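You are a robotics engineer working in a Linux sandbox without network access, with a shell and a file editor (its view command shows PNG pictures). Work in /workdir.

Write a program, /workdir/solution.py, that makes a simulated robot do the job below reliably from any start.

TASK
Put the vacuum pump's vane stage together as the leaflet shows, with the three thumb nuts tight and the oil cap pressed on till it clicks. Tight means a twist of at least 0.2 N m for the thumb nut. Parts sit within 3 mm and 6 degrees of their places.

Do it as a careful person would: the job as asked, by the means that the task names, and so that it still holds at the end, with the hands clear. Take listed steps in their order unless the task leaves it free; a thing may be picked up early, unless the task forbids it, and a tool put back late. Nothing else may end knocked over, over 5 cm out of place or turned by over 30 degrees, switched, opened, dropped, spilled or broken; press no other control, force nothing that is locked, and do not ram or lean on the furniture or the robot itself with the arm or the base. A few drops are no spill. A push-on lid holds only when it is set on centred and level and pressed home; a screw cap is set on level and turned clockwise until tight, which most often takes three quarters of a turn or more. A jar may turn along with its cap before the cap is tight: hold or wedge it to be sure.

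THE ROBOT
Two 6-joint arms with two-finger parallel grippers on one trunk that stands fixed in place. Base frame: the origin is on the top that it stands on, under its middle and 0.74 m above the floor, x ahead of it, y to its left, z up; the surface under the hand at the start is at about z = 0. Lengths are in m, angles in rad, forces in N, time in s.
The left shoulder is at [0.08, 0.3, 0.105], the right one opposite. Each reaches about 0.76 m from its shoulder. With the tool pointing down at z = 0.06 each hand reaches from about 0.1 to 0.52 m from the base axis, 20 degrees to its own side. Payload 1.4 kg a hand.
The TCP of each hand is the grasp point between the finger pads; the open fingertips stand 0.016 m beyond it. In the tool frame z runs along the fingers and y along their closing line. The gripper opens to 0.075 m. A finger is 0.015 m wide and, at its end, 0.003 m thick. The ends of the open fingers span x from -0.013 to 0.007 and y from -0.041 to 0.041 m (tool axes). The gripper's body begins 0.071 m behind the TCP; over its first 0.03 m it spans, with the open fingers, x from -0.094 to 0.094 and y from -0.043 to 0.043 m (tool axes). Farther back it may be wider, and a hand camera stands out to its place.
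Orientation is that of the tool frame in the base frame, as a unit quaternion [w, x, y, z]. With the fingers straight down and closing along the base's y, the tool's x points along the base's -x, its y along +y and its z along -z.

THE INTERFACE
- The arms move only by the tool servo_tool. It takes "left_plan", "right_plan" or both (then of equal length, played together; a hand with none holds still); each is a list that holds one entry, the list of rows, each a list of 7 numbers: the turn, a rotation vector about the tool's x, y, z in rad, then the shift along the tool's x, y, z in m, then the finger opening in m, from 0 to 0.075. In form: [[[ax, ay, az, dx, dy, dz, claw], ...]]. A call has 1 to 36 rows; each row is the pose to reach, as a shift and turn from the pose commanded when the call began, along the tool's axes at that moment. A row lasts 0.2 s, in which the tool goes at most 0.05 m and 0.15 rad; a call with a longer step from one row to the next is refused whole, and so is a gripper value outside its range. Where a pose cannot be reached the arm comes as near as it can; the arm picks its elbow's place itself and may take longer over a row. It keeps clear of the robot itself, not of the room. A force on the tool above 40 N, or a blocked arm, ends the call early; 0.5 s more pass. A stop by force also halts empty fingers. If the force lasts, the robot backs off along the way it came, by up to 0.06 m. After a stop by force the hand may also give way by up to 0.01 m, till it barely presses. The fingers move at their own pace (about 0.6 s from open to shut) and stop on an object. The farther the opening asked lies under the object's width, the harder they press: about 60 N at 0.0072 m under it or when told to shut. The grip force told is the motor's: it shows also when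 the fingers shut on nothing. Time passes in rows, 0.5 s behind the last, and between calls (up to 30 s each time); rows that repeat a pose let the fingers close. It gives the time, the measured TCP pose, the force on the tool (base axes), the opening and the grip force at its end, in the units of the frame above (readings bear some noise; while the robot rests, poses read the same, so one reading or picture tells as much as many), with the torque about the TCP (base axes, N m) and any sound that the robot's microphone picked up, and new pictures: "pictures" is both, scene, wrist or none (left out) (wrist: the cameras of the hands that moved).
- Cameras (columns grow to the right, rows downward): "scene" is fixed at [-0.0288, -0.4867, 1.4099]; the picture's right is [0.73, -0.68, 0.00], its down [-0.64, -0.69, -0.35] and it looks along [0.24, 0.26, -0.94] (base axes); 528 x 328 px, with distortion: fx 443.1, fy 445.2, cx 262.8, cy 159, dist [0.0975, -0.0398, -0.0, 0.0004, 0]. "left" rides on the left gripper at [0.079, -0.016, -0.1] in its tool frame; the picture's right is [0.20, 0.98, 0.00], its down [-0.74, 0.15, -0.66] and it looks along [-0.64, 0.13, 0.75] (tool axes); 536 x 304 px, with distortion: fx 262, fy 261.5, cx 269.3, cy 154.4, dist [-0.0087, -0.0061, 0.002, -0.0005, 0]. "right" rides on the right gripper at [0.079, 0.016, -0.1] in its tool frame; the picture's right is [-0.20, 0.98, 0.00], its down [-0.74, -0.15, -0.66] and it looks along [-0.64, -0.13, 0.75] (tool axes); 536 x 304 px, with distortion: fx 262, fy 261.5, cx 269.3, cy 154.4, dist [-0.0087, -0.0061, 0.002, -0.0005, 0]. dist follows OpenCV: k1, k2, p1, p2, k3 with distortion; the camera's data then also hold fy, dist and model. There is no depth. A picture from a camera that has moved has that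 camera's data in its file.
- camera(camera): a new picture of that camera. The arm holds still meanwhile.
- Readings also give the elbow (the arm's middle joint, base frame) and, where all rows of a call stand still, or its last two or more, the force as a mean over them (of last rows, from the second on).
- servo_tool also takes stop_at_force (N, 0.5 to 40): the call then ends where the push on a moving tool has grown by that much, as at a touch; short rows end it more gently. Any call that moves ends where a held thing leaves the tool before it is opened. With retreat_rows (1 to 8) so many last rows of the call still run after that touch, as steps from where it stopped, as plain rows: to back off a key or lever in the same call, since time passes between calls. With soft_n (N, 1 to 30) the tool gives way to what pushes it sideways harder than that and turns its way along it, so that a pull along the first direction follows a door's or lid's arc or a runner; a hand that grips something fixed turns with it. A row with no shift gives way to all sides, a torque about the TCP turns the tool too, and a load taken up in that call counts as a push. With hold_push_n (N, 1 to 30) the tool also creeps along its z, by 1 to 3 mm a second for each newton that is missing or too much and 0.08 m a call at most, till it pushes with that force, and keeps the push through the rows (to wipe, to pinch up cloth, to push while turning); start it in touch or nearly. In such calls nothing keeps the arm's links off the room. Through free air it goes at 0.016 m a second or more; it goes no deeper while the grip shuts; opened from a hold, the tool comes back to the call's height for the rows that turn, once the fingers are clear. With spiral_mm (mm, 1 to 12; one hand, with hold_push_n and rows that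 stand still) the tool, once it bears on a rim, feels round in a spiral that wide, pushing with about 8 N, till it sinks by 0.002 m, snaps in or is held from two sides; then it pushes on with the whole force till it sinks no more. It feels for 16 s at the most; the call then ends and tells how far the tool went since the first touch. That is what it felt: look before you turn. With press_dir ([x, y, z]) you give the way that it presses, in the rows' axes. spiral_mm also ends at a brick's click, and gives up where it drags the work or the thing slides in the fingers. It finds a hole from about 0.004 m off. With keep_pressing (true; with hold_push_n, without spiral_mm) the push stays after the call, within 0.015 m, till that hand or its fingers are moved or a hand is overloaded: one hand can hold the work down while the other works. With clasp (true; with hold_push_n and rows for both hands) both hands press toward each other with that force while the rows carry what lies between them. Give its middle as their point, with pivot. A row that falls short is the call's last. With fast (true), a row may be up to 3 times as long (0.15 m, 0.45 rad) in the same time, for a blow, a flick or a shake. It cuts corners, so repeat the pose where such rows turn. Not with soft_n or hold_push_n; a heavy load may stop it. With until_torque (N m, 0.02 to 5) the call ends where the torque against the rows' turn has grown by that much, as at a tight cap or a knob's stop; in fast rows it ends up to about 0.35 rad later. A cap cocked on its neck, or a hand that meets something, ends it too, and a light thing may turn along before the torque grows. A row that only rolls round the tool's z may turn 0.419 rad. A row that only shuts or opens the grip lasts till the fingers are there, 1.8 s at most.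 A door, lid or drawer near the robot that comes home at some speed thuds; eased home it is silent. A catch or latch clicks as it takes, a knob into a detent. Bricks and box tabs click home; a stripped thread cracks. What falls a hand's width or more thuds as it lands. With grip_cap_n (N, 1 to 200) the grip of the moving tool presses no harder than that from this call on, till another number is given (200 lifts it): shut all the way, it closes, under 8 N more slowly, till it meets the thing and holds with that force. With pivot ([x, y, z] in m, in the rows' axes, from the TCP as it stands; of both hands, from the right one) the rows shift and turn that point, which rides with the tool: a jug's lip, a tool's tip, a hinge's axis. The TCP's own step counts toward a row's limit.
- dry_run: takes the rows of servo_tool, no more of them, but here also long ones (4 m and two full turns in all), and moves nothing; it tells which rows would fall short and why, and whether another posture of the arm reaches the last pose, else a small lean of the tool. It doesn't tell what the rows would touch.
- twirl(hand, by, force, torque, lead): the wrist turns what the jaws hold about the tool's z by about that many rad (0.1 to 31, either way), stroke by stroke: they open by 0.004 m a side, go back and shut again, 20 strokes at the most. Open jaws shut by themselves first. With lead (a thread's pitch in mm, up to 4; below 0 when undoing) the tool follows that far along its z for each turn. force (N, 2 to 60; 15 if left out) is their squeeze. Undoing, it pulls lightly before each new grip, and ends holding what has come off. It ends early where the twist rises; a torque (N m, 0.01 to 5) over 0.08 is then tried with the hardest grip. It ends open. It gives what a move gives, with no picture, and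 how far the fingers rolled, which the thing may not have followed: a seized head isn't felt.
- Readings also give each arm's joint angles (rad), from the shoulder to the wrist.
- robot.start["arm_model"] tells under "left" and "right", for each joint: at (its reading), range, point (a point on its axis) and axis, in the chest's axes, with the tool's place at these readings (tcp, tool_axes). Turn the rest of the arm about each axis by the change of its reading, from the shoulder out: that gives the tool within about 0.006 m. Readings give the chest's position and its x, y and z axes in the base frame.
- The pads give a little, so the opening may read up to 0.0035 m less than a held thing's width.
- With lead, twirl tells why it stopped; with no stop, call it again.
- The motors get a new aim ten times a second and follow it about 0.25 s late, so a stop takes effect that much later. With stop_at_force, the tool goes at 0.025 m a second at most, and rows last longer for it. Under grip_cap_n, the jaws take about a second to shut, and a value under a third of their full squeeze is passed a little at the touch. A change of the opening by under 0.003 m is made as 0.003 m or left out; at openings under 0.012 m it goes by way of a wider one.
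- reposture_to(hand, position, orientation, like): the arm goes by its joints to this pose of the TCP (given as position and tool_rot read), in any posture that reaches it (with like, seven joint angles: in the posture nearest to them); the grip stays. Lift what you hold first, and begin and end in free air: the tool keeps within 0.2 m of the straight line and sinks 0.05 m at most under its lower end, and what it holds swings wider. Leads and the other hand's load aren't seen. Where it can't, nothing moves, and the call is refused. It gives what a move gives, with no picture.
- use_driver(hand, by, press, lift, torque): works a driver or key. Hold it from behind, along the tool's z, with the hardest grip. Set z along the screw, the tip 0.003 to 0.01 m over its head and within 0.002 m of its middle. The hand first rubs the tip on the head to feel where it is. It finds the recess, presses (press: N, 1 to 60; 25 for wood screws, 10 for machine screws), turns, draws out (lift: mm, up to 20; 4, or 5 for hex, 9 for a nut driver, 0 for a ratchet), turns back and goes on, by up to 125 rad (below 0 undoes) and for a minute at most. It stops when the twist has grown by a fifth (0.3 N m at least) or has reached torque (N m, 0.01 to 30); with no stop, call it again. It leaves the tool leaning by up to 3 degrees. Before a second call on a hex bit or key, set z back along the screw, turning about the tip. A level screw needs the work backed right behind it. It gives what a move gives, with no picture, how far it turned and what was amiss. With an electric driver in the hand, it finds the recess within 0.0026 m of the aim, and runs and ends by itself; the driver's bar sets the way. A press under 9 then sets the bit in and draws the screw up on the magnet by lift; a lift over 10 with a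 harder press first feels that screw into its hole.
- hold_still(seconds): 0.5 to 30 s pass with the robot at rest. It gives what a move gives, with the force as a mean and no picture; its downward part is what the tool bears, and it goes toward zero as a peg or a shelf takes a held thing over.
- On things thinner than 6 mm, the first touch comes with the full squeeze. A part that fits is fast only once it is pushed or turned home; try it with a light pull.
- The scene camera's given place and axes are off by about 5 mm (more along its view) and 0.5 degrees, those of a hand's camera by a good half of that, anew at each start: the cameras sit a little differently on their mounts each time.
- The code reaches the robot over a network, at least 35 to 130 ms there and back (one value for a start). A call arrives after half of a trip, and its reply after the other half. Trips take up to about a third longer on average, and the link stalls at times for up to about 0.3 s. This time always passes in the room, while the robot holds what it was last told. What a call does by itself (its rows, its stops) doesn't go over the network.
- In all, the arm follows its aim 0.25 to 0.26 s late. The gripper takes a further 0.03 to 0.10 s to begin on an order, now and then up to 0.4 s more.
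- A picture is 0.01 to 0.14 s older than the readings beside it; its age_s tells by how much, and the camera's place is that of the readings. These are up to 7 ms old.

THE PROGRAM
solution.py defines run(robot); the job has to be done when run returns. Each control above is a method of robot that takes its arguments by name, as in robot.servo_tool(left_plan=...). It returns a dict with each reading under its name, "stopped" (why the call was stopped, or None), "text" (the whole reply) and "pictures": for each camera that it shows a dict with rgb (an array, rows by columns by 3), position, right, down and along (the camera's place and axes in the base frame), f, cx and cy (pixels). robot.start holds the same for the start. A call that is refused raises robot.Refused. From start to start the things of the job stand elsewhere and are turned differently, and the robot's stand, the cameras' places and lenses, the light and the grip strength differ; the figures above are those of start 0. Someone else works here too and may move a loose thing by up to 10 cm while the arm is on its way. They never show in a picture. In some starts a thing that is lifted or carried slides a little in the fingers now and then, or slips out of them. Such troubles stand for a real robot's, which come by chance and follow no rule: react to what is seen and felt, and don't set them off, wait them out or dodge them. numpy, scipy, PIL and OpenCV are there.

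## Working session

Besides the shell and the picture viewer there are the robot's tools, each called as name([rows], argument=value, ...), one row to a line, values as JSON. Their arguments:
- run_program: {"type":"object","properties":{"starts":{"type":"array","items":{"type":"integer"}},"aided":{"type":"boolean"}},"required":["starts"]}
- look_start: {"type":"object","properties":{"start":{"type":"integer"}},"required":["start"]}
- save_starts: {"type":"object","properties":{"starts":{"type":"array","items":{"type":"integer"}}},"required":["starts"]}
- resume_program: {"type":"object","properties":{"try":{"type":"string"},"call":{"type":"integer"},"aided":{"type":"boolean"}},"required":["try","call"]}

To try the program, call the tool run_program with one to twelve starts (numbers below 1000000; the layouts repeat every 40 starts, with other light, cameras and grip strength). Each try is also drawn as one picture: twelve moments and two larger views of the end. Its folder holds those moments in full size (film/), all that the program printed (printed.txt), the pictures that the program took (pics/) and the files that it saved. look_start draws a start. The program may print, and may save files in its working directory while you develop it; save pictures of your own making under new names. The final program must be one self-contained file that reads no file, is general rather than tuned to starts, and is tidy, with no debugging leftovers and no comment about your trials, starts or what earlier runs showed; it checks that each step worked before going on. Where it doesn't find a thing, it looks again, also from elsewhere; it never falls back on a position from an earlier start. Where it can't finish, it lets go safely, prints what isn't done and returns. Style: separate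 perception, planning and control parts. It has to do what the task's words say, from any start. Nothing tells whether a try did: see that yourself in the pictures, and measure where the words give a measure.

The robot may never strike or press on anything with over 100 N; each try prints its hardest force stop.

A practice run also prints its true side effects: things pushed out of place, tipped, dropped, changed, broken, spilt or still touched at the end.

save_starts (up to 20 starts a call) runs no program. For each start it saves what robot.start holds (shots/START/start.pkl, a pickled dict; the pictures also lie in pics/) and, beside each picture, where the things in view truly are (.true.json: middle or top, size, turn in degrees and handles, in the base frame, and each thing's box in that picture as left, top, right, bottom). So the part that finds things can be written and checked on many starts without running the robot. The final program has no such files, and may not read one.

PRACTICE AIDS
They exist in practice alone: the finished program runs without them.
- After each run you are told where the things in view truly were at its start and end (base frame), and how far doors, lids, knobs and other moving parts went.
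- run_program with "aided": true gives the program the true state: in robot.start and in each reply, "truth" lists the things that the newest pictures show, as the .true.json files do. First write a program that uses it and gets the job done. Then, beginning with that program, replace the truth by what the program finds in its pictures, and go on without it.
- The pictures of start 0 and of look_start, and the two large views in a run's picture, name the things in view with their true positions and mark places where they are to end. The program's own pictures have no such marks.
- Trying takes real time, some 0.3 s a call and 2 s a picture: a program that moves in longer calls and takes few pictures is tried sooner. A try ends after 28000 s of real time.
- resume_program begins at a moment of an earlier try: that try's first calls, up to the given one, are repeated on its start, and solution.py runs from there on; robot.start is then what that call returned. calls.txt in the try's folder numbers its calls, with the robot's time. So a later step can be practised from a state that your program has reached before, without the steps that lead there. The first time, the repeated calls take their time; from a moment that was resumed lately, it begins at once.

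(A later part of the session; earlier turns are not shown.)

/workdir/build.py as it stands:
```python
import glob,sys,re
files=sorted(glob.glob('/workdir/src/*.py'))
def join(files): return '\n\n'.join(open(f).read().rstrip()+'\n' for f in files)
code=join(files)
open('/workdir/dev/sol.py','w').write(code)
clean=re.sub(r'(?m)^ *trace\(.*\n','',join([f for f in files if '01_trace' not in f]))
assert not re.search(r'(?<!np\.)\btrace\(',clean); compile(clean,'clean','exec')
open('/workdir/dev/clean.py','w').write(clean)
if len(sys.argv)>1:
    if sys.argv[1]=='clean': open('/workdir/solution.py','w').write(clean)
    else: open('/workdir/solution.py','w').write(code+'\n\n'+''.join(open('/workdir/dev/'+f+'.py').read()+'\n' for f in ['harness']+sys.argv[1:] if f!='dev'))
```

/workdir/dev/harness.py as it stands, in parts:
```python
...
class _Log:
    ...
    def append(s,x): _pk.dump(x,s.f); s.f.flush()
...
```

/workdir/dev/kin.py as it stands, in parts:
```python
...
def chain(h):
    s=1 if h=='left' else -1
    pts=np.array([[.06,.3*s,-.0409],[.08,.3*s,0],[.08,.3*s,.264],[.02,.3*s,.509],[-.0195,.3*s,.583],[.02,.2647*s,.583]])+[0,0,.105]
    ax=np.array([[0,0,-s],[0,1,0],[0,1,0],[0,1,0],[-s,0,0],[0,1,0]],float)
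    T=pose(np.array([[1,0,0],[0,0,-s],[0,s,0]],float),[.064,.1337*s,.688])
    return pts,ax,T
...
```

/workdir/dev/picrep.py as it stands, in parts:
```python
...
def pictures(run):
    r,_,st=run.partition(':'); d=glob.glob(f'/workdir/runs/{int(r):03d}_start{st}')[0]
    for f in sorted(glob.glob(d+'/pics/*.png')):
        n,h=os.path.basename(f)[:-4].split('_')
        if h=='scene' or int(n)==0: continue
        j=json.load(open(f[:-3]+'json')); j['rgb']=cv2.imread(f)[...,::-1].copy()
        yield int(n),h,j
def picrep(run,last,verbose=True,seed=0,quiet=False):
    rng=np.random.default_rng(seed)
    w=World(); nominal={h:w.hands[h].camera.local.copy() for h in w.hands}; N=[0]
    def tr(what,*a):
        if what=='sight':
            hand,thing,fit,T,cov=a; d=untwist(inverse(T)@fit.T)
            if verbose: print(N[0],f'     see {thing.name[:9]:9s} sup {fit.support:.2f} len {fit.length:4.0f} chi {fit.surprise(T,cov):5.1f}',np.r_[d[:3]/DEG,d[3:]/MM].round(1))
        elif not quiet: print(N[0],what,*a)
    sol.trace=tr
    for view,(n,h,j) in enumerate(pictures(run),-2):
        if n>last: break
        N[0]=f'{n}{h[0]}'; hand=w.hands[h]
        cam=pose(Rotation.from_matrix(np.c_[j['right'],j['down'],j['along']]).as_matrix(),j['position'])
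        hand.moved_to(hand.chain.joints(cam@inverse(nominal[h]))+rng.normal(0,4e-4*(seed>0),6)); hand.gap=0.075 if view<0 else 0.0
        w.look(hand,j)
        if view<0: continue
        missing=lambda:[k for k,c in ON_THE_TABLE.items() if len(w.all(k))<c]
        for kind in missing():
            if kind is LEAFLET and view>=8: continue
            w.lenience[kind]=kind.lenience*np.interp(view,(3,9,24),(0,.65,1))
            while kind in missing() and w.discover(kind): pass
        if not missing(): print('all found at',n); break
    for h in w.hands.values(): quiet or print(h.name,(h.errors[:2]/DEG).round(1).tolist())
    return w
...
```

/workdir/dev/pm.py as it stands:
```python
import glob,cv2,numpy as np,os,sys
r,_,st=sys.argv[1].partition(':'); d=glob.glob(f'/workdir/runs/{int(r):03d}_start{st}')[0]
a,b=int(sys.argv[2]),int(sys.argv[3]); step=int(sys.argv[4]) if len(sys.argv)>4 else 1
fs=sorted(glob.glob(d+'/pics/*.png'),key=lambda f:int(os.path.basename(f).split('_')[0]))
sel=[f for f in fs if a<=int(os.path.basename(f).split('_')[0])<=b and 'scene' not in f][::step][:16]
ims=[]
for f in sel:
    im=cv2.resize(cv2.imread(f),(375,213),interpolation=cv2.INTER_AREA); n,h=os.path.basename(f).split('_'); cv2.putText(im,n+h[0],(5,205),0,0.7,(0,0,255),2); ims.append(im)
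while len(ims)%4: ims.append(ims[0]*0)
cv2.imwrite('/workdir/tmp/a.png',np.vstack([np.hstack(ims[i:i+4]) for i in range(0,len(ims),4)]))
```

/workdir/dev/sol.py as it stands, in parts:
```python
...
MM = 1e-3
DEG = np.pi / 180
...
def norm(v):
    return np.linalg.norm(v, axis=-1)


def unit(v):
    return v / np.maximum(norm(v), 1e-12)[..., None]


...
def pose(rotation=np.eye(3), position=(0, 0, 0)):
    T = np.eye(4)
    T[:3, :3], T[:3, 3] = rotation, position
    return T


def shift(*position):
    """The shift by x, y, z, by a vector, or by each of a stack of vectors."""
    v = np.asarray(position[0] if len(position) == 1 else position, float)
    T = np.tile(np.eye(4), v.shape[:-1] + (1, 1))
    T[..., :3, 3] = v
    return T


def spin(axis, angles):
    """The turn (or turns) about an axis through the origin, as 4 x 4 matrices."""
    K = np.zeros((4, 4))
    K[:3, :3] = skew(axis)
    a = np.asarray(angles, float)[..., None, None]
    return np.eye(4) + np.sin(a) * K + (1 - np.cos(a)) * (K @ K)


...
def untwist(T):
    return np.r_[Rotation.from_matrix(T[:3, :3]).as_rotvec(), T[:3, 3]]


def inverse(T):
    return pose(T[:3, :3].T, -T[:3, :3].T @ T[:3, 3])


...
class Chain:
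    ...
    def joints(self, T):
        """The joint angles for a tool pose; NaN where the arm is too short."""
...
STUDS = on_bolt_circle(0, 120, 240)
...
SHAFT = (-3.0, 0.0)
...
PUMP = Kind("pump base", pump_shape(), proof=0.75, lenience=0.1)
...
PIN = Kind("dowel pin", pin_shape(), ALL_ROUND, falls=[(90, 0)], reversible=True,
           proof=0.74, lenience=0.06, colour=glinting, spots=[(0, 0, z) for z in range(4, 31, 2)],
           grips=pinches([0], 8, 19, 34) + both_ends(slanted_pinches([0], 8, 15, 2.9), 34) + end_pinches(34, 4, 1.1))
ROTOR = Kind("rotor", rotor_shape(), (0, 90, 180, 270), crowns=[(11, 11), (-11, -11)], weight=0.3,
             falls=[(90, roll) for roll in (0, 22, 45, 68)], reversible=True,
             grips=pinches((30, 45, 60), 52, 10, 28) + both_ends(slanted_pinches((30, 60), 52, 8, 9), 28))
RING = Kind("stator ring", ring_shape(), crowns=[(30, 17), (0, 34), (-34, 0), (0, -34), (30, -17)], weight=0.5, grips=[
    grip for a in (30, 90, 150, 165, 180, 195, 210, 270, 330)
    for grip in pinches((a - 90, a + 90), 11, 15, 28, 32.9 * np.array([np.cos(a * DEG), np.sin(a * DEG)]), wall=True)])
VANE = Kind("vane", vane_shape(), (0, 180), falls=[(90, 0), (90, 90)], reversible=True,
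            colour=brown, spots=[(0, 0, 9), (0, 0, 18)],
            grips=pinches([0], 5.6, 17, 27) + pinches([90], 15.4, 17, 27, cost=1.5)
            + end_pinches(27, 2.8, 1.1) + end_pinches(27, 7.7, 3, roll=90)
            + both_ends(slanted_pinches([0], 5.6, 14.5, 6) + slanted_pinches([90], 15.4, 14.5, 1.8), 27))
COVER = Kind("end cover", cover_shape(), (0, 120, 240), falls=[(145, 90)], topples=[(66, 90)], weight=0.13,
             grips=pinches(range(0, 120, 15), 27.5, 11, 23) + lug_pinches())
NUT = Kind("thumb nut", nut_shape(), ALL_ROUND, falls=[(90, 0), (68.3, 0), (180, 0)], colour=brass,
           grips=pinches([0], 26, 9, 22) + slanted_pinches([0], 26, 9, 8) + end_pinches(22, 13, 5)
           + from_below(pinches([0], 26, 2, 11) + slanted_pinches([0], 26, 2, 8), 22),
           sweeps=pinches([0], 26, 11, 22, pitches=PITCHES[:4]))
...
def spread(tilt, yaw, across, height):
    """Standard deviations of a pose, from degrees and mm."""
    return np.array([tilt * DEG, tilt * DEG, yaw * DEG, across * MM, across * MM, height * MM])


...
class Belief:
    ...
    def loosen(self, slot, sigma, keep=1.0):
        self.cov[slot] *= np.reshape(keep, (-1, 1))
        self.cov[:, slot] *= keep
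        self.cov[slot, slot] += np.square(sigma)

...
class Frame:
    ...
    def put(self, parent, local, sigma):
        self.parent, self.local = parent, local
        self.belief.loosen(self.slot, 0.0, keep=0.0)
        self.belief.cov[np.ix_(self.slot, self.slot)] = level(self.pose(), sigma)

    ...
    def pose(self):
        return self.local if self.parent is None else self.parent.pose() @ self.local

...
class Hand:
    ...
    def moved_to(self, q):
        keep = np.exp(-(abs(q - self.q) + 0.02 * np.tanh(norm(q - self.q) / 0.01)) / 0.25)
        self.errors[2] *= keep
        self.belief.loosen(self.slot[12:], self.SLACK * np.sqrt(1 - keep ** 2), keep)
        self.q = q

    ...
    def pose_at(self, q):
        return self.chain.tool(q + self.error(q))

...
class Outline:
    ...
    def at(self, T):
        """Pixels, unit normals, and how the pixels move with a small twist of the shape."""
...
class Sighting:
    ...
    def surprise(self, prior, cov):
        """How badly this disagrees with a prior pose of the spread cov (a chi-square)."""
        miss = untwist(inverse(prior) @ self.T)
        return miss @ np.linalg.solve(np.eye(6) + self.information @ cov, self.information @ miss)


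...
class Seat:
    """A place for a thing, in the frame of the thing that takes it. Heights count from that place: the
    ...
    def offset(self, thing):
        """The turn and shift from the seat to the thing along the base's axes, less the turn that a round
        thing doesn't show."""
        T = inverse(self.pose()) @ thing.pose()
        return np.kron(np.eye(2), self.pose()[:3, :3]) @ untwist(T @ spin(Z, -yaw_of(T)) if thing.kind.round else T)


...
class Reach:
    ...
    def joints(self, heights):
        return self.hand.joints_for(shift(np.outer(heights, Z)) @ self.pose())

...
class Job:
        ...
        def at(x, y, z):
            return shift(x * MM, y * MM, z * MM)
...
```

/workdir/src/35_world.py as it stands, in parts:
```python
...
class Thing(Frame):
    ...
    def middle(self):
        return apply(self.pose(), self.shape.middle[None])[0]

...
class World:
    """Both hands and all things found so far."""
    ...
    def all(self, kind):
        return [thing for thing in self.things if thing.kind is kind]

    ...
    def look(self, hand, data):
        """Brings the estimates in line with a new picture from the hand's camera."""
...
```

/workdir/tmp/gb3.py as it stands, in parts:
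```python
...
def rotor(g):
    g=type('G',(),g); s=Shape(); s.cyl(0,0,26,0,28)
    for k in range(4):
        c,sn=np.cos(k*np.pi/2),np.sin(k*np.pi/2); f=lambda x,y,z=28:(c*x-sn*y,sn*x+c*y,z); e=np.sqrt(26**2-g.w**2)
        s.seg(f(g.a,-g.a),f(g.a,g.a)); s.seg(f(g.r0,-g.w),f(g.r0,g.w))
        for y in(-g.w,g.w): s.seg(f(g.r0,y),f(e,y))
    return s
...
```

```bash
cd /workdir && cat dev/cp.py | head -30; grep -n "trace(" src/35_world.py | head; cat > dev/nutrep.py <<'E'
from picrep import *
run=sys.argv[1]; a,b=int(sys.argv[2]),int(sys.argv[3]); k=int(sys.argv[4]) if len(sys.argv)>4 else 0
w=picrep(run,22,verbose=False,quiet=True)
pump,=w.all(PUMP); at=lambda x,y,z: shift(x*MM,y*MM,z*MM)
for t in list(w.things):
    if t.kind in (PIN,VANE,ROTOR): w.things.remove(t)
ring,=w.all(RING); ring.put(pump,np.eye(4),spread(.5,.5,.5,.5))
cover,=w.all(COVER); cover.put(pump,at(0,0,28),spread(1,1,.6,1))
nominal={h:World().hands[h].camera.local.copy() for h in w.hands}
seat=Seat(NUT,pump,at(*STUDS[k],36.5)); nut=None; N=[0]
def tr(what,*a):
    if what=='sight':
        hand,thing,fit,T,cov=a; d=untwist(inverse(T)@fit.T)
        if thing in (nut,cover,pump): print(N[0],f'     see {thing.name[:9]:9s} sup {fit.support:.2f} len {fit.length:4.0f} chi {fit.surprise(T,cov):5.1f}',np.r_[d[:3]/DEG,d[3:]/MM].round(1))
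sol.trace=tr
for n,h,j in pictures(run):
    if n<a-12 or n>b: continue
    N[0]=n; hand=w.hands[h]
    cam=pose(Rotation.from_matrix(np.c_[j['right'],j['down'],j['along']]).as_matrix(),j['position'])
    hand.moved_to(hand.chain.joints(cam@inverse(nominal[h]))); hand.gap=0.042 if n<405 else 0.075; hand.finger_looks=8
    if n>=a and nut is None:
        nut=min(w.all(NUT),key=lambda t:norm(t.middle()-[0.322,-0.43,0])); nut.put(pump,seat.local@shift(0,0,0.008),spread(1,1,.6,3.5))
    elif nut is not None: w.belief.loosen(nut.slot,spread(0,0,0,0.7))
    w.look(hand,j)
    if nut is not None:
        o=seat.offset(nut); c=untwist(cover.local); print(n,'NUT',nut.seen,np.r_[o[:3]/DEG,o[3:]/MM].round(1),'cover',np.r_[c[:3]/DEG,c[3:]/MM].round(1))
E
cd dev && python nutrep.py 55:439 207 409 | grep -v "pump base\|end cover"
```

```text
import sys,glob,pickle; sys.path.insert(0,'/workdir/dev')
from view import *
def job_at(run,n):
    r,_,st=str(run).partition(':'); d=glob.glob(f'/workdir/runs/{int(r):03d}_start{st or "*"}')[0]
    ns=[int(f.split('cp')[-1][:-4]) for f in glob.glob(d+'/cp*.pkl')]; n=max(k for k in ns if k<=n)
    class U(pickle.Unpickler):
        def persistent_load(s,n): return eval('sol.'+n)
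    job=U(open(f'{d}/cp{n}.pkl','rb')).load()
    for h in job.world.hands.values(): h.camera_y=-.0164*h.chain.side
    return job
np.set_printoptions(precision=2,suppress=True,linewidth=200)
133:        doubt = np.sqrt(np.trace(cov[3:, 3:]))
150:        trace("sight", hand, thing, fit, T, cov)
181:        trace("regain", fit and fit.support)
203:        trace("cap end", round(facing, 2), round(inner), round(outer))
214:        trace("lugs", (evidence - evidence[0]).round(), round(unit(inverse(T)[:3, 3])[2], 2))
322:        trace("found", kind.name, round(fit.support, 2), round(fit.length), (thing.middle() / MM).round(1), thing.pose()[:3, 2].round(2), round(yaw_of(thing.pose()) / DEG))
207      see thumb nut sup 0.73 len  296 chi   3.7 [ 1.1 -0.8  0.   0.4  1.  -0.9]
207 NUT True [ 0.9 -0.7 -0.   0.4  0.8  7.2] cover [-0.2  0.2 -0.1  0.3  0.6 27.8]
209      see thumb nut sup 0.81 len  326 chi   3.4 [ 0.6  0.9  0.  -0.3  0.4 -0. ]
209 NUT True [ 1.4  0.1 -0.   0.2  1.   7.1] cover [-0.1  0.3 -0.2  0.3  0.5 27.7]
215      see thumb nut sup 0.80 len  330 chi   1.1 [ 0.2  0.2 -0.  -0.   0.  -0.7]
215 NUT True [ 1.5  0.2 -0.   0.2  1.   6.4] cover [-0.1  0.3 -0.2  0.3  0.4 27.7]
221      see thumb nut sup 0.78 len  326 chi   1.2 [ 0.1  0.1 -0.  -0.  -0.  -0.7]
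221 NUT True [ 1.6  0.3 -0.   0.2  1.   5.7] cover [-0.   0.4 -0.2  0.4  0.4 27.7]
224      see thumb nut sup 0.79 len  328 chi   0.4 [ 0.1  0.1  0.  -0.1  0.2 -0. ]
224 NUT True [ 1.7  0.4 -0.   0.2  1.   5.7] cover [ 0.   0.4 -0.3  0.4  0.3 27.7]
243      see thumb nut sup 0.78 len  324 chi   0.9 [ 0.1  0.1  0.  -0.   0.1 -0.6]
243 NUT True [ 1.7  0.4 -0.   0.2  1.1  5.1] cover [ 0.   0.4 -0.3  0.4  0.3 27.7]
245      see thumb nut sup 0.81 len  326 chi   0.1 [ 0.   0.   0.  -0.   0.  -0.1]
245 NUT True [ 1.8  0.4 -0.   0.2  1.1  5. ] cover [ 0.1  0.5 -0.3  0.4  0.3 27.7]
264      see thumb nut sup 0.79 len  322 chi   1.1 [ 0.1  0.1 -0.   0.  -0.  -0.6]
264 NUT True [ 1.8  0.5 -0.   0.2  1.1  4.3] cover [ 0.1  0.5 -0.3  0.4  0.3 27.7]
266      see thumb nut sup 0.79 len  334 chi   0.2 [ 0.1  0.1 -0.  -0.  -0.  -0. ]
266 NUT True [ 1.8  0.5 -0.   0.2  1.   4.3] cover [ 0.1  0.5 -0.3  0.4  0.2 27.8]
285      see thumb nut sup 0.80 len  328 chi   0.5 [ 0.   0.1  0.  -0.   0.  -0.5]
285 NUT True [ 1.8  0.5 -0.   0.2  1.1  3.8] cover [ 0.1  0.5 -0.3  0.5  0.2 27.8]
287      see thumb nut sup 0.82 len  322 chi   0.1 [-0.   0.   0.   0.   0.  -0.2]
287 NUT True [ 1.8  0.6 -0.   0.2  1.1  3.6] cover [ 0.2  0.5 -0.3  0.5  0.2 27.8]
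303      see thumb nut sup 0.83 len  322 chi   1.1 [ 0.1  0.1 -0.  -0.1  0.  -0.7]
303 NUT True [ 1.9  0.6 -0.   0.2  1.1  3. ] cover [ 0.2  0.5 -0.4  0.5  0.2 27.8]
305      see thumb nut sup 0.77 len  328 chi   0.1 [-0.  -0.   0.  -0.  -0.   0.1]
305 NUT True [ 1.9  0.6 -0.   0.2  1.1  3.1] cover [ 0.2  0.5 -0.4  0.5  0.2 27.8]
311      see thumb nut sup 0.82 len  320 chi   0.6 [ 0.   0.  -0.  -0.   0.  -0.6]
311 NUT True [ 1.9  0.6 -0.   0.2  1.1  2.6] cover [ 0.2  0.6 -0.4  0.5  0.2 27.8]
313      see thumb nut sup 0.81 len  320 chi   0.0 [ 0.1  0.1 -0.  -0.   0.  -0. ]
313 NUT True [ 1.9  0.6 -0.   0.2  1.1  2.6] cover [ 0.2  0.6 -0.4  0.5  0.2 27.8]
314      see thumb nut sup 0.79 len  322 chi   0.2 [ 0.   0.1 -0.  -0.1  0.   0. ]
314 NUT True [ 1.9  0.6 -0.   0.2  1.1  2.6] cover [ 0.2  0.6 -0.4  0.5  0.2 27.8]
315      see thumb nut sup 0.77 len  326 chi   0.1 [ 0.   0.1  0.  -0.1  0.1 -0. ]
315 NUT True [ 1.9  0.7 -0.   0.2  1.1  2.5] cover [ 0.2  0.6 -0.4  0.5  0.2 27.8]
328      see thumb nut sup 0.78 len  318 chi   1.0 [-0.   0.1 -0.  -0.  -0.  -0.7]
328 NUT True [ 1.9  0.7 -0.   0.2  1.1  1.9] cover [ 0.2  0.6 -0.4  0.5  0.1 27.8]
330      see thumb nut sup 0.78 len  328 chi   0.2 [ 0.   0.1  0.  -0.1  0.  -0. ]
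330 NUT True [ 1.9  0.7 -0.   0.2  1.1  1.9] cover [ 0.2  0.6 -0.4  0.5  0.1 27.8]
335      see thumb nut sup 0.78 len  324 chi   0.7 [ 0.1  0.1 -0.  -0.  -0.  -0.6]
335 NUT True [ 1.9  0.7 -0.   0.2  1.1  1.3] cover [ 0.2  0.6 -0.4  0.5  0.1 27.8]
342      see thumb nut sup 0.80 len  322 chi   0.9 [ 0.   0.1 -0.  -0.  -0.  -0.6]
342 NUT True [ 1.9  0.7 -0.   0.2  1.1  0.6] cover [ 0.3  0.6 -0.4  0.5  0.1 27.8]
348      see thumb nut sup 0.79 len  284 chi   1.3 [-0.   0.  -0.   0.  -0.1 -0.7]
348 NUT True [ 1.9  0.7 -0.   0.2  1.1 -0.1] cover [ 0.3  0.6 -0.4  0.6  0.1 27.8]
355      see thumb nut sup 0.79 len  278 chi   0.9 [-0.   0.  -0.  -0.  -0.1 -0.6]
355 NUT True [ 1.9  0.7 -0.   0.2  1.1 -0.7] cover [ 0.3  0.6 -0.4  0.6  0.1 27.8]
361      see thumb nut sup 0.82 len  276 chi   0.6 [-0.1  0.1 -0.   0.  -0.1 -0.3]
361 NUT True [ 1.9  0.8 -0.   0.2  1.1 -1. ] cover [ 0.4  2.6 -0.6  0.6  0.3 28.9]
368      see thumb nut sup 0.81 len  270 chi   1.8 [-0.1  0.1 -0.   0.1 -0.  -0.2]
368 NUT True [ 1.9  0.8 -0.   0.2  1.1 -1.3] cover [ 0.4  2.7 -0.6  0.6  0.2 28.9]
377      see thumb nut sup 0.79 len  272 chi   0.1 [-0.   0.  -0.   0.  -0.1  0.1]
377 NUT True [ 1.9  0.8 -0.   0.2  1.1 -1.3] cover [ 0.4  2.7 -0.6  0.6  0.2 29. ]
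382      see thumb nut sup 0.76 len  278 chi   0.4 [ 0.   0.1 -0.   0.1 -0.1 -0. ]
382 NUT True [ 1.9  0.8 -0.   0.2  1.1 -1.3] cover [ 0.4  2.8 -0.7  0.6  0.2 29. ]
383      see thumb nut sup 0.79 len  282 chi   0.2 [-0.   0.  -0.   0.1 -0.1  0.1]
383 NUT True [ 1.9  0.8 -0.   0.2  1.1 -1.2] cover [ 0.4  2.8 -0.7  0.6  0.2 29. ]
388      see thumb nut sup 0.79 len  280 chi   0.1 [-0.   0.1 -0.   0.  -0.1  0.1]
388 NUT True [ 1.9  0.8 -0.   0.2  1.1 -1.1] cover [ 0.4  2.8 -0.7  0.7  0.1 29. ]
394      see thumb nut sup 0.81 len  280 chi   0.1 [-0.   0.  -0.   0.  -0.1  0. ]
394 NUT True [ 1.9  0.8 -0.   0.2  1.1 -1.2] cover [ 0.4  2.8 -0.7  0.7  0.1 29. ]
399      see thumb nut sup 0.77 len  280 chi   0.1 [-0.1  0.1 -0.  -0.  -0.1  0. ]
399 NUT True [ 1.9  0.8 -0.   0.2  1.1 -1.1] cover [ 0.4  2.9 -0.7  0.7  0.1 29.1]
404      see thumb nut sup 0.81 len  280 chi   0.0 [-0.   0.  -0.  -0.  -0.1 -0. ]
404 NUT True [ 1.9  0.9 -0.   0.2  1.  -1.2] cover [ 0.4  2.9 -0.7  0.7  0.1 29.1]
407      see thumb nut sup 0.70 len  182 chi  15.1 [ 0.2 -0.1 -0.  -0.1 -0.6  0.4]
407 NUT True [ 1.9  0.8 -0.   0.3  1.  -1.3] cover [ 0.5  2.9 -0.6  0.6  0.2 29.1]
409      see thumb nut sup 0.76 len  184 chi   8.1 [ 0.   0.  -0.1  0.2 -0.5  0.4]
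409 NUT True [ 1.9  0.8 -0.   0.3  0.9 -0.9] cover [ 0.4  2.9 -0.6  0.6  0.2 29.1]
```

```bash
cd /workdir && awk '$1<175' runs/055_start439/calls.txt | awk '{printf "%s:%s:%s ", $1,$2,substr($4,1,3)} END{print ""}' | head -c 2600; echo; ls runs/055_start439/pics | grep png | sed 's/_.*//' | sort -n | awk '$1<215' | tr '\n' ' '; python dev/pm.py 55:439 197 224 1; python build.py full
```

```text
1:1.2:hol 2:2.3:hol 3:3.1:rep 4:6.5:ser 5:7.6:rep 6:11.0:ser 7:12.3:rep 8:16.5:ser 9:26.8:rep 10:29.2:ser 11:34.6:rep 12:37.5:ser 13:43.5:rep 14:47.9:ser 15:51.5:rep 16:56.5:ser 17:60.0:rep 18:62.2:ser 19:63.6:dry 20:71.7:ser 21:75.8:ser 22:77.0:rep 23:81.2:ser 24:82.2:rep 25:84.2:ser 26:85.8:ser 27:88.1:ser 28:89.3:rep 29:92.9:ser 30:94.0:rep 31:95.6:ser 32:97.5:ser 33:99.3:ser 34:114.3:ser 35:115.4:rep 36:117.0:ser 37:119.7:ser 38:121.0:ser 39:122.5:ser 40:124.5:ser 41:125.4:dry 42:128.7:ser 43:129.7:rep 44:131.8:ser 45:133.6:ser 46:135.4:ser 47:137.2:ser 48:138.8:ser 49:140.8:ser 50:145.3:ser 51:146.5:rep 52:148.3:ser 53:150.1:ser 54:152.0:ser 55:153.9:ser 56:155.9:ser 57:158.6:ser 58:160.0:ser 59:161.5:ser 60:163.5:ser 61:164.2:dry 62:168.1:ser 63:169.1:rep 64:171.2:ser 65:173.0:ser 66:174.6:ser 67:176.6:ser 68:183.1:ser 69:184.2:rep 70:185.8:ser 71:187.8:ser 72:189.7:ser 73:191.7:ser 74:193.2:ser 75:195.2:ser 76:196.0:dry 77:203.4:ser 78:204.4:rep 79:206.4:ser 80:208.2:ser 81:209.8:ser 82:211.9:ser 83:216.4:ser 84:217.5:rep 85:219.1:ser 86:221.0:ser 87:222.9:ser 88:225.2:ser 89:226.7:ser 90:228.7:ser 91:229.6:dry 92:232.9:ser 93:234.0:rep 94:236.0:ser 95:237.7:ser 96:239.7:ser 97:244.1:ser 98:245.2:rep 99:247.0:ser 100:248.9:ser 101:250.8:ser 102:252.7:ser 103:254.2:ser 104:256.2:ser 105:257.0:dry 106:261.1:ser 107:262.2:rep 108:264.2:ser 109:265.9:ser 110:267.9:ser 111:271.6:ser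 112:272.7:rep 113:274.5:ser 114:276.5:ser 115:278.5:ser 116:280.0:ser 117:282.0:ser 118:282.7:dry 119:285.7:ser 120:286.8:rep 121:288.8:ser 122:290.5:ser 123:292.5:ser 124:297.0:ser 125:298.1:rep 126:299.7:ser 127:301.9:ser 128:303.9:ser 129:305.4:ser 130:307.4:ser 131:308.1:dry 132:312.4:ser 133:313.5:rep 134:315.5:ser 135:317.2:ser 136:319.2:ser 137:322.9:ser 138:324.0:rep 139:325.6:ser 140:327.6:ser 141:329.5:ser 142:331.4:ser 143:333.4:ser 144:334.9:ser 145:336.9:ser 146:337.7:dry 147:343.4:ser 148:344.3:rep 149:346.3:ser 150:347.9:ser 151:349.9:ser 152:357.8:ser 153:358.9:rep 154:360.7:ser 155:362.7:ser 156:364.9:ser 157:366.4:ser 158:368.4:ser 159:370.2:dry 160:374.0:ser 161:375.0:rep 162:377.1:ser 163:378.7:ser 164:380.7:ser 165:384.0:ser 166:385.2:rep 167:386.8:ser 168:388.7:ser 169:390.3:ser 170:392.3:ser 171:398.3:ser 172:399.4:rep 173:401.4:ser 174:403.1:ser 

000 000 000 004 007 010 013 016 019 022 025 030 033 036 038 041 044 045 046 048 051 053 056 058 061 062 063 064 067 068 071 072 073 074 076 078 080 083 085 086 089 090 093 094 095 096 099 101 104 105 107 108 111 112 113 114 116 119 121 123 124 127 128 129 130 132 135 137 139 140 143 144 145 147 149 152 154 155 157 158 159 162 164 166 168 169 172 173 174 175 176 178 180 183 185 186 188 189 191 193 195 197 199 200 203 204 206 207 209 
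```

View /workdir/tmp/a.png

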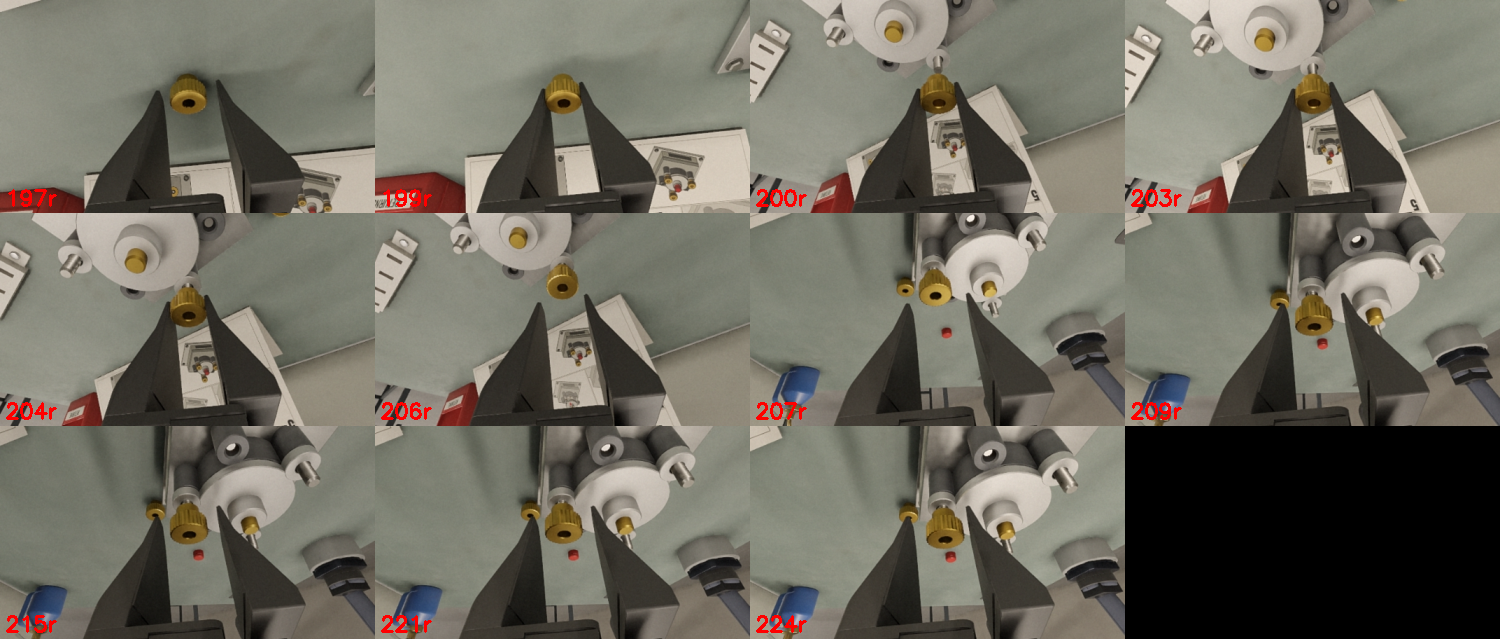

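```bash
cd /workdir/dev && cat > nutrep2.py <<'E'
from picrep import *
import copy
from multiprocessing import Pool
run=sys.argv[1]
w0=picrep(run,22,verbose=False,quiet=True)
pics=[p for p in pictures(run) if 186<=p[0]<=409]
def go(arg):
    h0,seed=arg; rng=np.random.default_rng(seed)
    w=w0; pump,=w.all(PUMP); at=lambda x,y,z: shift(x*MM,y*MM,z*MM)
    for t in list(w.things):
        if t.kind in (PIN,VANE,ROTOR): w.things.remove(t)
    ring,=w.all(RING); ring.put(pump,np.eye(4),spread(.5,.5,.5,.5))
    cover,=w.all(COVER); cover.put(pump,at(0,0,28),spread(1,1,.6,1)); w.things.remove(cover)
    nominal={h:World().hands[h].camera.local.copy() for h in w.hands}
    seat=Seat(NUT,pump,at(*STUDS[0],36.5)@spin(Z,rng.uniform(0,6.28))); nut=None; out=[]
    sol.trace=lambda *a:None
    for n,h,j in pics:
        hand=w.hands[h]
        if n==193: w.things.append(cover)
        cam=pose(Rotation.from_matrix(np.c_[j['right'],j['down'],j['along']]).as_matrix(),j['position'])
        hand.moved_to(hand.chain.joints(cam@inverse(nominal[h]))+rng.normal(0,3e-4,6)); hand.gap=0.026 if n<206 else 0.032 if n==206 else 0.042 if n<405 else 0.075; hand.finger_looks=8
        if n>=206 and nut is None:
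            nut=min(w.all(NUT),key=lambda t:norm(t.middle()-[0.322,-0.43,0])); nut.put(pump,seat.local@shift(0,0,h0*MM),spread(1,1,.6,3.5))
        elif n in (215,221,243,264,285,303,311,328,335,342,348,355,361,368,377,382,388,394,399): w.belief.loosen(nut.slot,spread(0,0,0,0.7))
        w.look(hand,j)
        if nut is not None and n in (206,207,209,215,243,285,311,335,355,382,404,407,409):
            o=seat.offset(nut); out.append(f'{o[5]/MM:5.1f}{"" if nut.seen else "?" if nut.seen is None else "X"}')
    return h0,' '.join(out),np.r_[o[:3]/DEG,o[3:]/MM].round(1)
with Pool(4,maxtasksperchild=1) as p:
    for r in p.imap(go,[(h,s) for s,h in enumerate((0,2,4,5,6,7,7.5,8,9,10.5,7,8))]): print(*r)
E
nproc; OMP_NUM_THREADS=1 timeout 560 python nutrep2.py 55:439
```

```text
2
0   6.1   7.6   7.5   6.7   5.3   4.1   2.7   1.5  -0.6  -1.1  -1.0  -1.0  -1.0 [ 2.   1.  -0.   0.3  0.7 -1. ]
2   6.7   7.5   7.4   6.8   5.5   4.3   3.0   1.7  -0.4  -1.1  -0.9  -0.9  -0.8 [ 1.6  0.5 -0.   0.4  0.5 -0.8]
4   6.7   7.5   7.4   6.8   5.5   4.3   2.9   1.6  -0.3  -1.0  -0.9  -0.9  -0.9 [ 1.6  0.5 -0.   0.4  0.5 -0.9]
5   6.8   7.5   7.4   6.8   5.6   4.3   3.0   1.7  -0.3  -0.9  -0.9  -0.8  -0.8 [ 1.6  0.6 -0.   0.4  0.5 -0.8]
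6   6.9   7.5   7.4   6.6   5.2   4.0   2.7   1.4  -0.6  -1.1  -1.0  -0.9  -0.9 [ 1.8  0.6 -0.   0.4  0.6 -0.9]
7   6.8   7.5   7.4   6.6   5.3   4.0   2.8   1.5  -0.6  -1.1  -1.0  -0.9  -0.9 [ 1.7  0.6 -0.   0.4  0.6 -0.9]
7.5   6.8   7.5   7.4   6.8   5.6   4.3   2.9   1.7  -0.4  -0.9  -0.9  -0.8  -0.8 [ 1.6  0.6 -0.   0.4  0.5 -0.8]
8   6.9   7.5   7.5   6.8   5.6   4.3   3.0   1.7  -0.3  -0.9  -0.8  -0.8  -0.8 [ 1.6  0.6 -0.   0.4  0.5 -0.8]
9   6.9   7.6   7.5   6.8   5.5   4.2   3.0   1.7  -0.4  -1.0  -0.8  -0.8  -0.8 [ 1.6  0.6 -0.   0.4  0.6 -0.8]
10.5   6.8   7.5   7.5   6.8   5.5   4.2   2.9   1.7  -0.3  -0.9  -0.8  -0.8  -0.8 [ 1.6  0.6 -0.   0.4  0.5 -0.8]
7   6.8   7.5   7.4   6.8   5.5   4.3   3.0   1.7  -0.4  -0.9  -0.8  -0.8  -0.8 [ 1.6  0.5 -0.   0.4  0.5 -0.8]
8   6.8   7.5   7.4   6.8   5.6   4.3   3.0   1.7  -0.4  -0.9  -0.9  -0.8  -0.8 [ 1.6  0.6 -0.   0.4  0.5 -0.8]
```

run_program(starts=[439], aided=true)

```text
start 439: the program ran to its end; ended at 1350 s after 547 calls; force stops 0; side effects: none; picture: runs/056_start439/film.png
truly, at the start (base frame, m): slotted rotor middle [0.304, 0.167, 0.014], turned -47.0 degrees; stator ring middle [0.16, -0.024, 0.014], turned -8.0 degrees; vane middle [0.23, -0.383, 0.018], turned 0.0 degrees; vane middle [0.23, -0.421, 0.018], turned 0.0 degrees; vane middle [0.23, -0.459, 0.018], turned 0.0 degrees; vane middle [0.23, -0.497, 0.018], turned 0.0 degrees; end cover middle [0.33, -0.589, 0.016], turned -59.0 degrees; thumb nut middle [0.322, -0.43, 0.011], turned -145.0 degrees; thumb nut middle [0.374, -0.105, 0.011], turned 58.0 degrees; thumb nut middle [0.065, -0.51, 0.011], turned 152.0 degrees; oil cap middle [0.285, 0.034, 0.008], turned 119.0 degrees; oil can middle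 [0.66, 0.3, 0.093], turned -75.0 degrees; leaflet middle [0.574, -0.411, 0.133], turned -94.0 degrees
truly, at the end (base frame, m): dowel pin middle [0.323, -0.241, 0.057], turned -123.0 degrees; dowel pin middle [0.324, -0.159, 0.057], turned 167.0 degrees; slotted rotor middle [0.297, -0.2, 0.066], turned -180.0 degrees; stator ring middle [0.309, -0.2, 0.066], turned -90.0 degrees; end cover middle [0.31, -0.199, 0.095], turned -90.0 degrees; thumb nut middle [0.277, -0.159, 0.099], turned -160.0 degrees; thumb nut middle [0.277, -0.241, 0.099], turned 94.0 degrees; thumb nut middle [0.347, -0.2, 0.099], turned 33.0 degrees; oil cap middle [0.3, -0.199, 0.11], turned 107.0 degrees; leaflet middle [0.574, -0.411, 0.133], turned -94.0 degrees
The vane stage is together, the nuts are tight and the cap is on.
```

```bash
cd /workdir && python - <<'E'
import glob,os
pics={int(os.path.basename(f).split('_')[0]) for f in glob.glob('runs/055_start439/pics/*.png')}
k=-1; out=[]; last=0
for l in open('runs/055_start439/calls.txt'):
    n,t,_,name=l.split()[:4]; n=int(n); t=float(t); k+=name.startswith('rep')
    if 168<=n<=392: out.append(f"{name[0] if name[0]=='r' else round(t-last,1)}"+(f" [c{n} p{n+k}]\n" if n+k in pics else ''))
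    last=t
print(' '.join(out))
E
dev/tr 56 | grep -n -i "wring\|nut" | head -50
```

```text
1.9 1.6 [c169 p199]
 2.0 [c170 p200]
 6.0 r [c172 p203]
 2.0 [c173 p204]
 1.7 7.6 [c175 p206]
 r 1.4 [c177 p209]
 6.4 r 1.6 7.3 r 1.5 6.5 r 1.6 [c186 p221]
 1.7 1.3 r 1.2 1.4 1.4 1.4 1.4 1.4 1.4 1.4 1.4 1.4 1.4 1.4 1.2 1.2 6.6 r 1.6 [c206 p243]
 1.7 1.5 [c208 p245]
 r 1.2 1.4 1.4 1.4 1.4 1.4 1.4 1.4 1.4 1.4 1.4 1.4 1.2 1.2 6.4 r [c225 p264]
 1.6 1.7 [c227 p266]
 1.3 r 1.2 1.4 1.4 1.4 1.5 1.5 1.4 1.4 1.4 1.4 1.5 1.5 1.2 1.2 6.4 r 1.6 [c246 p287]
 1.7 3.3 r 1.2 1.4 1.4 1.4 1.3 1.4 1.4 1.5 1.4 1.4 1.2 6.4 [c261 p303]
 r [c262 p305]
 1.6 1.7 7.2 r 1.4 [c267 p311]
 6.5 r [c269 p314]
 1.6 [c270 p315]
 2.0 1.9 1.9 5.3 r 1.2 1.4 1.4 1.4 1.5 1.4 1.2 [c282 p328]
 1.1 6.5 [c284 p330]
 r 1.6 1.8 6.5 [c288 p335]
 r 1.4 6.4 r 1.6 [c293 p342]
 8.1 r 1.4 6.4 r 1.6 6.4 r 1.4 6.4 [c303 p355]
 r 1.6 6.4 r [c307 p361]
 1.4 6.4 r 1.6 8.1 r 1.4 6.4 r 1.6 9.2 r [c319 p377]
 1.4 6.2 r 1.8 [c323 p382]
 1.2 [c324 p383]
 1.2 1.2 1.2 1.2 1.2 [c329 p388]
 2.0 1.8 1.1 1.3 1.1 1.6 [c335 p394]
 2.0 1.7 1.2 1.2 1.3 [c340 p399]
 1.6 1.7 1.2 1.2 1.2 [c345 p404]
 1.9 1.7 1.2 [c348 p407]
 1.2 1.3 [c350 p409]
 1.6 1.7 [c352 p411]
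 1.2 1.2 1.2 [c355 p414]
 1.6 2.4 [c357 p416]
 2.0 3.1 [c359 p418]
 r [c360 p420]
 4.6 r [c362 p423]
 4.1 [c363 p424]
 r 5.2 r 4.4 [c367 p430]
 r 6.8 [c369 p433]
 r 2.2 [c371 p436]
 r [c372 p438]
 2.3 3.3 [c374 p440]
 3.4 [c375 p441]
 4.8 r [c377 p444]
 2.2 [c378 p445]
 r [c379 p447]
 2.4 [c380 p448]
 3.7 [c381 p449]
 r 4.5 [c383 p452]
 r [c384 p454]
 0.1 [c385 p455]
 6.4 r [c387 p458]
 2.0 [c388 p459]
 1.5 [c389 p460]
 2.1 [c390 p461]
 5.1 [c391 p462]
 r [c392 p464]

7:[8] found thumb nut 0.83 86 [ 372.  -107.6   11. ] [-0. -0.  1.] 0
10:[12] found thumb nut 0.77 94 [ 308.3 -425.8   11. ] [-0. -0.  1.] 0
13:[27] found thumb nut 0.89 128 [  45.2 -510.1   11. ] [0. 0. 1.] 0
166:[173] grip thumb nut right yaw 0 pitch 10 10 26 aside 0.0 open 42 room 1000 0.03
221:[271] wring 2 0.33 0.27
222:[272] wring 4 0.49 0.51
224:[275] DONE thumb nut
227:[276] grip thumb nut right yaw -15 pitch 10 10 26 aside 0.0 open 42 room 54 0.03
269:[349] wring 7 0.1 0.02
270:[350] wring 12 0.1 0.1
271:[351] wring 17 0.09 0.1
272:[352] wring 22 0.02 0.0
273:[353] wring 28 0.11 0.05
274:[354] wring 33 0.07 0.05
275:[355] wring 38 0.09 0.05
276:[356] wring 43 0.07 -0.02
277:[357] wring 48 0.07 0.04
278:[358] wring 53 0.06 0.01
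279:[359] wring 59 0.06 0.05
280:[360] wring 65 0.1 0.06
281:[361] wring 70 0.07 0.01
292:[380] wring 4 0.14 0.18
293:[381] wring 8 0.25 0.23
294:[382] wring 11 0.32 0.29
295:[383] wring 13 0.31 0.29
296:[384] wring 15 0.29 0.32
297:[385] wring 17 0.29 0.27
298:[386] wring 19 0.3 0.31
299:[387] wring 21 0.37 0.34
300:[388] wring 22 0.35 0.35
301:[389] wring 23 0.38 0.33
302:[390] wring 24 0.34 0.31
303:[391] wring 26 0.45 0.43
305:[395] DONE thumb nut
308:[396] grip thumb nut right yaw 60 pitch 0 0 26 aside 0.0 open 42 room 11 0.03
325:[419] wring 13 0.02 -0.01
326:[420] wring 19 0.06 0.04
327:[421] wring 25 0.08 0.01
328:[422] wring 30 0.07 -0.01
329:[423] wring 35 0.07 -0.01
330:[424] wring 40 0.05 -0.05
331:[425] wring 46 0.06 -0.05
332:[426] wring 52 0.06 -0.02
333:[427] wring 58 0.03 -0.05
334:[428] wring 64 0.03 -0.05
335:[429] wring 70 0.05 -0.09
361:[478] wring 6 0.07 -0.09
362:[479] wring 12 0.08 -0.0
363:[480] wring 17 0.05 -0.02
364:[481] wring 23 0.06 -0.01
```

```bash
cd /workdir/dev && cat > nutrep3.py <<'E'
from picrep import *
run=sys.argv[1]; seed=int(sys.argv[2]); rng=np.random.default_rng(seed)
w=picrep(run,25,verbose=False,quiet=True,seed=seed)
pump,=w.all(PUMP); at=lambda x,y,z: shift(x*MM,y*MM,z*MM)
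for t in list(w.things):
    if t.kind in (PIN,VANE): w.things.remove(t)
ring,=w.all(RING); cover,=w.all(COVER); rotor,=w.all(ROTOR)
for t in (ring,rotor): w.things.remove(t)
nominal={h:World().hands[h].camera.local.copy() for h in w.hands}
seat=Seat(NUT,pump,at(*STUDS[0],36.5)@spin(Z,rng.uniform(0,6.28))); nut=None; N=[0]
def tr(what,*a):
    if what=='sight' and N[0]>=206:
        hand,thing,fit,T,cov=a; d=untwist(inverse(T)@fit.T)
        if fit.surprise(T,cov)>12 or fit.support<0.6: print(N[0],f'     see {thing.name[:9]:9s} sup {fit.support:.2f} len {fit.length:4.0f} chi {fit.surprise(T,cov):5.1f}',np.r_[d[:3]/DEG,d[3:]/MM].round(1))
sol.trace=tr
for n,h,j in pictures(run):
    if n<=25 or n>409: continue
    N[0]=n; hand=w.hands[h]
    if n==96: rotor.put(pump,at(*SHAFT,0),spread(1,1,.6,1)); w.things.append(rotor)
    if n==116: ring.put(pump,np.eye(4),spread(1,1,.6,3)); w.things.append(ring)
    if n==183: w.things.remove(cover)
    if n==193: cover.put(pump,at(0,0,28),spread(1,1,.6,1)); w.things.append(cover)
    cam=pose(Rotation.from_matrix(np.c_[j['right'],j['down'],j['along']]).as_matrix(),j['position'])
    hand.moved_to(hand.chain.joints(cam@inverse(nominal[h]))+rng.normal(0,3e-4,6)); hand.gap=0.026 if n<206 else 0.032 if n==206 else 0.042 if n<405 else 0.075; hand.finger_looks=8
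    if n==199: nut=min(w.all(NUT),key=lambda t:norm(t.middle()-[0.322,-0.43,0])); w.things.remove(nut)
    if n==206: nut.put(pump,seat.local@shift(0,0,7.5*MM),spread(1,1,.6,3.5)); w.things.append(nut)
    elif n in (215,221,243,264,285,303,311,328,335,342,348,355,361,368,377,382,388,394,399): w.belief.loosen(nut.slot,spread(0,0,0,0.7))
    w.look(hand,j)
    if n in (206,207,209,215,243,285,311,335,355,382,404,407,409):
        o=seat.offset(nut); c=untwist(cover.local); print(n,'NUT',nut.seen,np.r_[o[:3]/DEG,o[3:]/MM].round(1),'cover',np.r_[c[:3]/DEG,c[3:]/MM].round(1))
E
OMP_NUM_THREADS=1 timeout 500 python nutrep3.py 55:439 1 | tail -50
```

```text
all found at 25
206 NUT True [-0.3 -1.4 -0.   0.8 -0.5  6.7] cover [-0.2 -0.   0.1  0.2  0.4 27.6]
207      see end cover sup 0.67 len  798 chi  17.2 [ 0.2  0.4 -0.5 -0.1  0.1 -0.2]
207 NUT True [ 0.2 -1.6 -0.   0.6  0.   7.4] cover [-0.2  0.1  0.   0.2  0.4 27.6]
209      see end cover sup 0.68 len  776 chi  17.5 [ 0.3  0.2 -0.5  0.1 -0.2  0.1]
209      see stator ri sup 0.63 len  321 chi  16.9 [-0.3 -0.3  0.5  0.1 -0.5  0.1]
209 NUT True [ 0.7 -0.8 -0.   0.4  0.2  7.4] cover [-0.1  0.2 -0.   0.2  0.3 27.7]
215      see end cover sup 0.67 len  833 chi  15.8 [ 0.3  0.1 -0.4  0.2 -0.2  0.1]
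215 NUT True [ 1.  -0.6 -0.   0.3  0.2  6.8] cover [-0.1  0.2 -0.1  0.2  0.3 27.7]
221      see pump base sup 0.72 len  537 chi  13.7 [-0.1  0.   0.3 -0.3 -0.8  0. ]
221      see end cover sup 0.66 len  821 chi  16.5 [ 0.3  0.1 -0.4  0.1 -0.3 -0. ]
221      see stator ri sup 0.71 len  330 chi  34.9 [-0.3 -1.1  0.7  0.1 -0.3 -0.7]
243 NUT True [ 1.3 -0.3 -0.   0.3  0.3  5.5] cover [ 0.   0.3 -0.1  0.3  0.3 27.7]
285      see pump base sup 0.80 len  569 chi  14.0 [-0.1 -0.3  0.1 -0.2  1.   0.4]
285 NUT True [ 1.4 -0.  -0.   0.3  0.4  4.3] cover [ 0.1  0.4 -0.2  0.3  0.2 27.7]
311 NUT True [ 1.5  0.1 -0.   0.3  0.5  3. ] cover [ 0.1  0.5 -0.2  0.4  0.2 27.7]
335 NUT True [ 1.6  0.3 -0.   0.3  0.6  1.8] cover [ 0.2  0.5 -0.2  0.4  0.2 27.8]
355 NUT True [ 1.6  0.4 -0.   0.3  0.7 -0.3] cover [ 0.2  0.5 -0.3  0.4  0.2 27.8]
361      see end cover sup 0.67 len  817 chi 331.6 [ 0.2  1.9 -0.1  0.1  0.2  1.1]
377      see end cover sup 0.60 len  876 chi  24.5 [-0.3  0.1 -0.2 -0.3 -0.6 -0.3]
377      see stator ri sup 0.70 len  446 chi  45.9 [-0.2  0.3 -0.3  0.3 -1.   0.2]
382      see end cover sup 0.65 len  799 chi  16.1 [ 0.3  0.3 -0.5  0.   0.1 -0. ]
382 NUT True [ 1.7  0.4 -0.   0.3  0.6 -1. ] cover [ 0.5  2.7 -0.7  0.4  0.3 29. ]
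404 NUT True [ 1.7  0.5 -0.   0.3  0.6 -0.8] cover [ 0.6  2.9 -0.8  0.5  0.3 29. ]
407      see end cover sup 0.74 len  636 chi  16.6 [-0.1  0.   0.5 -0.3  0.5  0.3]
407 NUT True [ 1.7  0.5 -0.   0.3  0.6 -0.7] cover [ 0.5  2.9 -0.8  0.4  0.4 29. ]
409      see end cover sup 0.70 len  626 chi  18.6 [-0.2 -0.3  0.4 -0.4 -0.8  0.6]
409 NUT True [ 1.7  0.5 -0.   0.3  0.6 -0.7] cover [ 0.5  2.9 -0.7  0.4  0.3 29. ]
```

```bash
cd /workdir/dev && cat >> nutrep3.py <<'E'
for n,h,j in pictures(run):
    if n in (407,409,411,414,416):
        hand=w.hands[h]; cam=pose(Rotation.from_matrix(np.c_[j['right'],j['down'],j['along']]).as_matrix(),j['position'])
        C=hand.pose_at(hand.chain.joints(cam@inverse(nominal[h])))@hand.camera.local
        ray=C[:3,:3]@unit(np.array([0,-.28,1])); d=0.2+0.6*NUT.shape.radius if n<410 else 0.25
        print(n,'aimed at',((C[:3,3]+d*ray-nut.middle())/MM).round(1),'ray',ray.round(2))
E
OMP_NUM_THREADS=1 timeout 500 python nutrep3.py 55:439 2 | tail -7; cd ..; python - <<'E'
import cv2,numpy as np
ims=[cv2.resize(cv2.imread(f'/workdir/runs/055_start439/pics/{n}_right.png')[0:220,150:400],None,fx=2,fy=2,interpolation=cv2.INTER_CUBIC) for n in (206,209,355,404,407,409)]
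cv2.imwrite('/workdir/tmp/a.png',np.vstack([np.hstack(ims[:3]),np.hstack(ims[3:])]))
E
```

```text
409      see end cover sup 0.71 len  628 chi  19.8 [-0.3 -0.3  0.5 -0.4 -0.7  0.5]
409 NUT True [ 1.6  0.4 -0.   0.3  0.6 -0.7] cover [ 0.5  2.9 -0.8  0.4  0.4 29. ]
407 aimed at [-11.    1.9   0.2] ray [-0.08  0.11 -0.99]
409 aimed at [-6.1  1.3  9. ] ray [ 0.55  0.44 -0.7 ]
411 aimed at [-10.3   0.3 -78.8] ray [-0.14  0.24 -0.96]
414 aimed at [-10.1   1.  -78.1] ray [ 0.41 -0.08 -0.91]
416 aimed at [-11.1   0.2 -77.2] ray [-0.11  0.7  -0.71]
```

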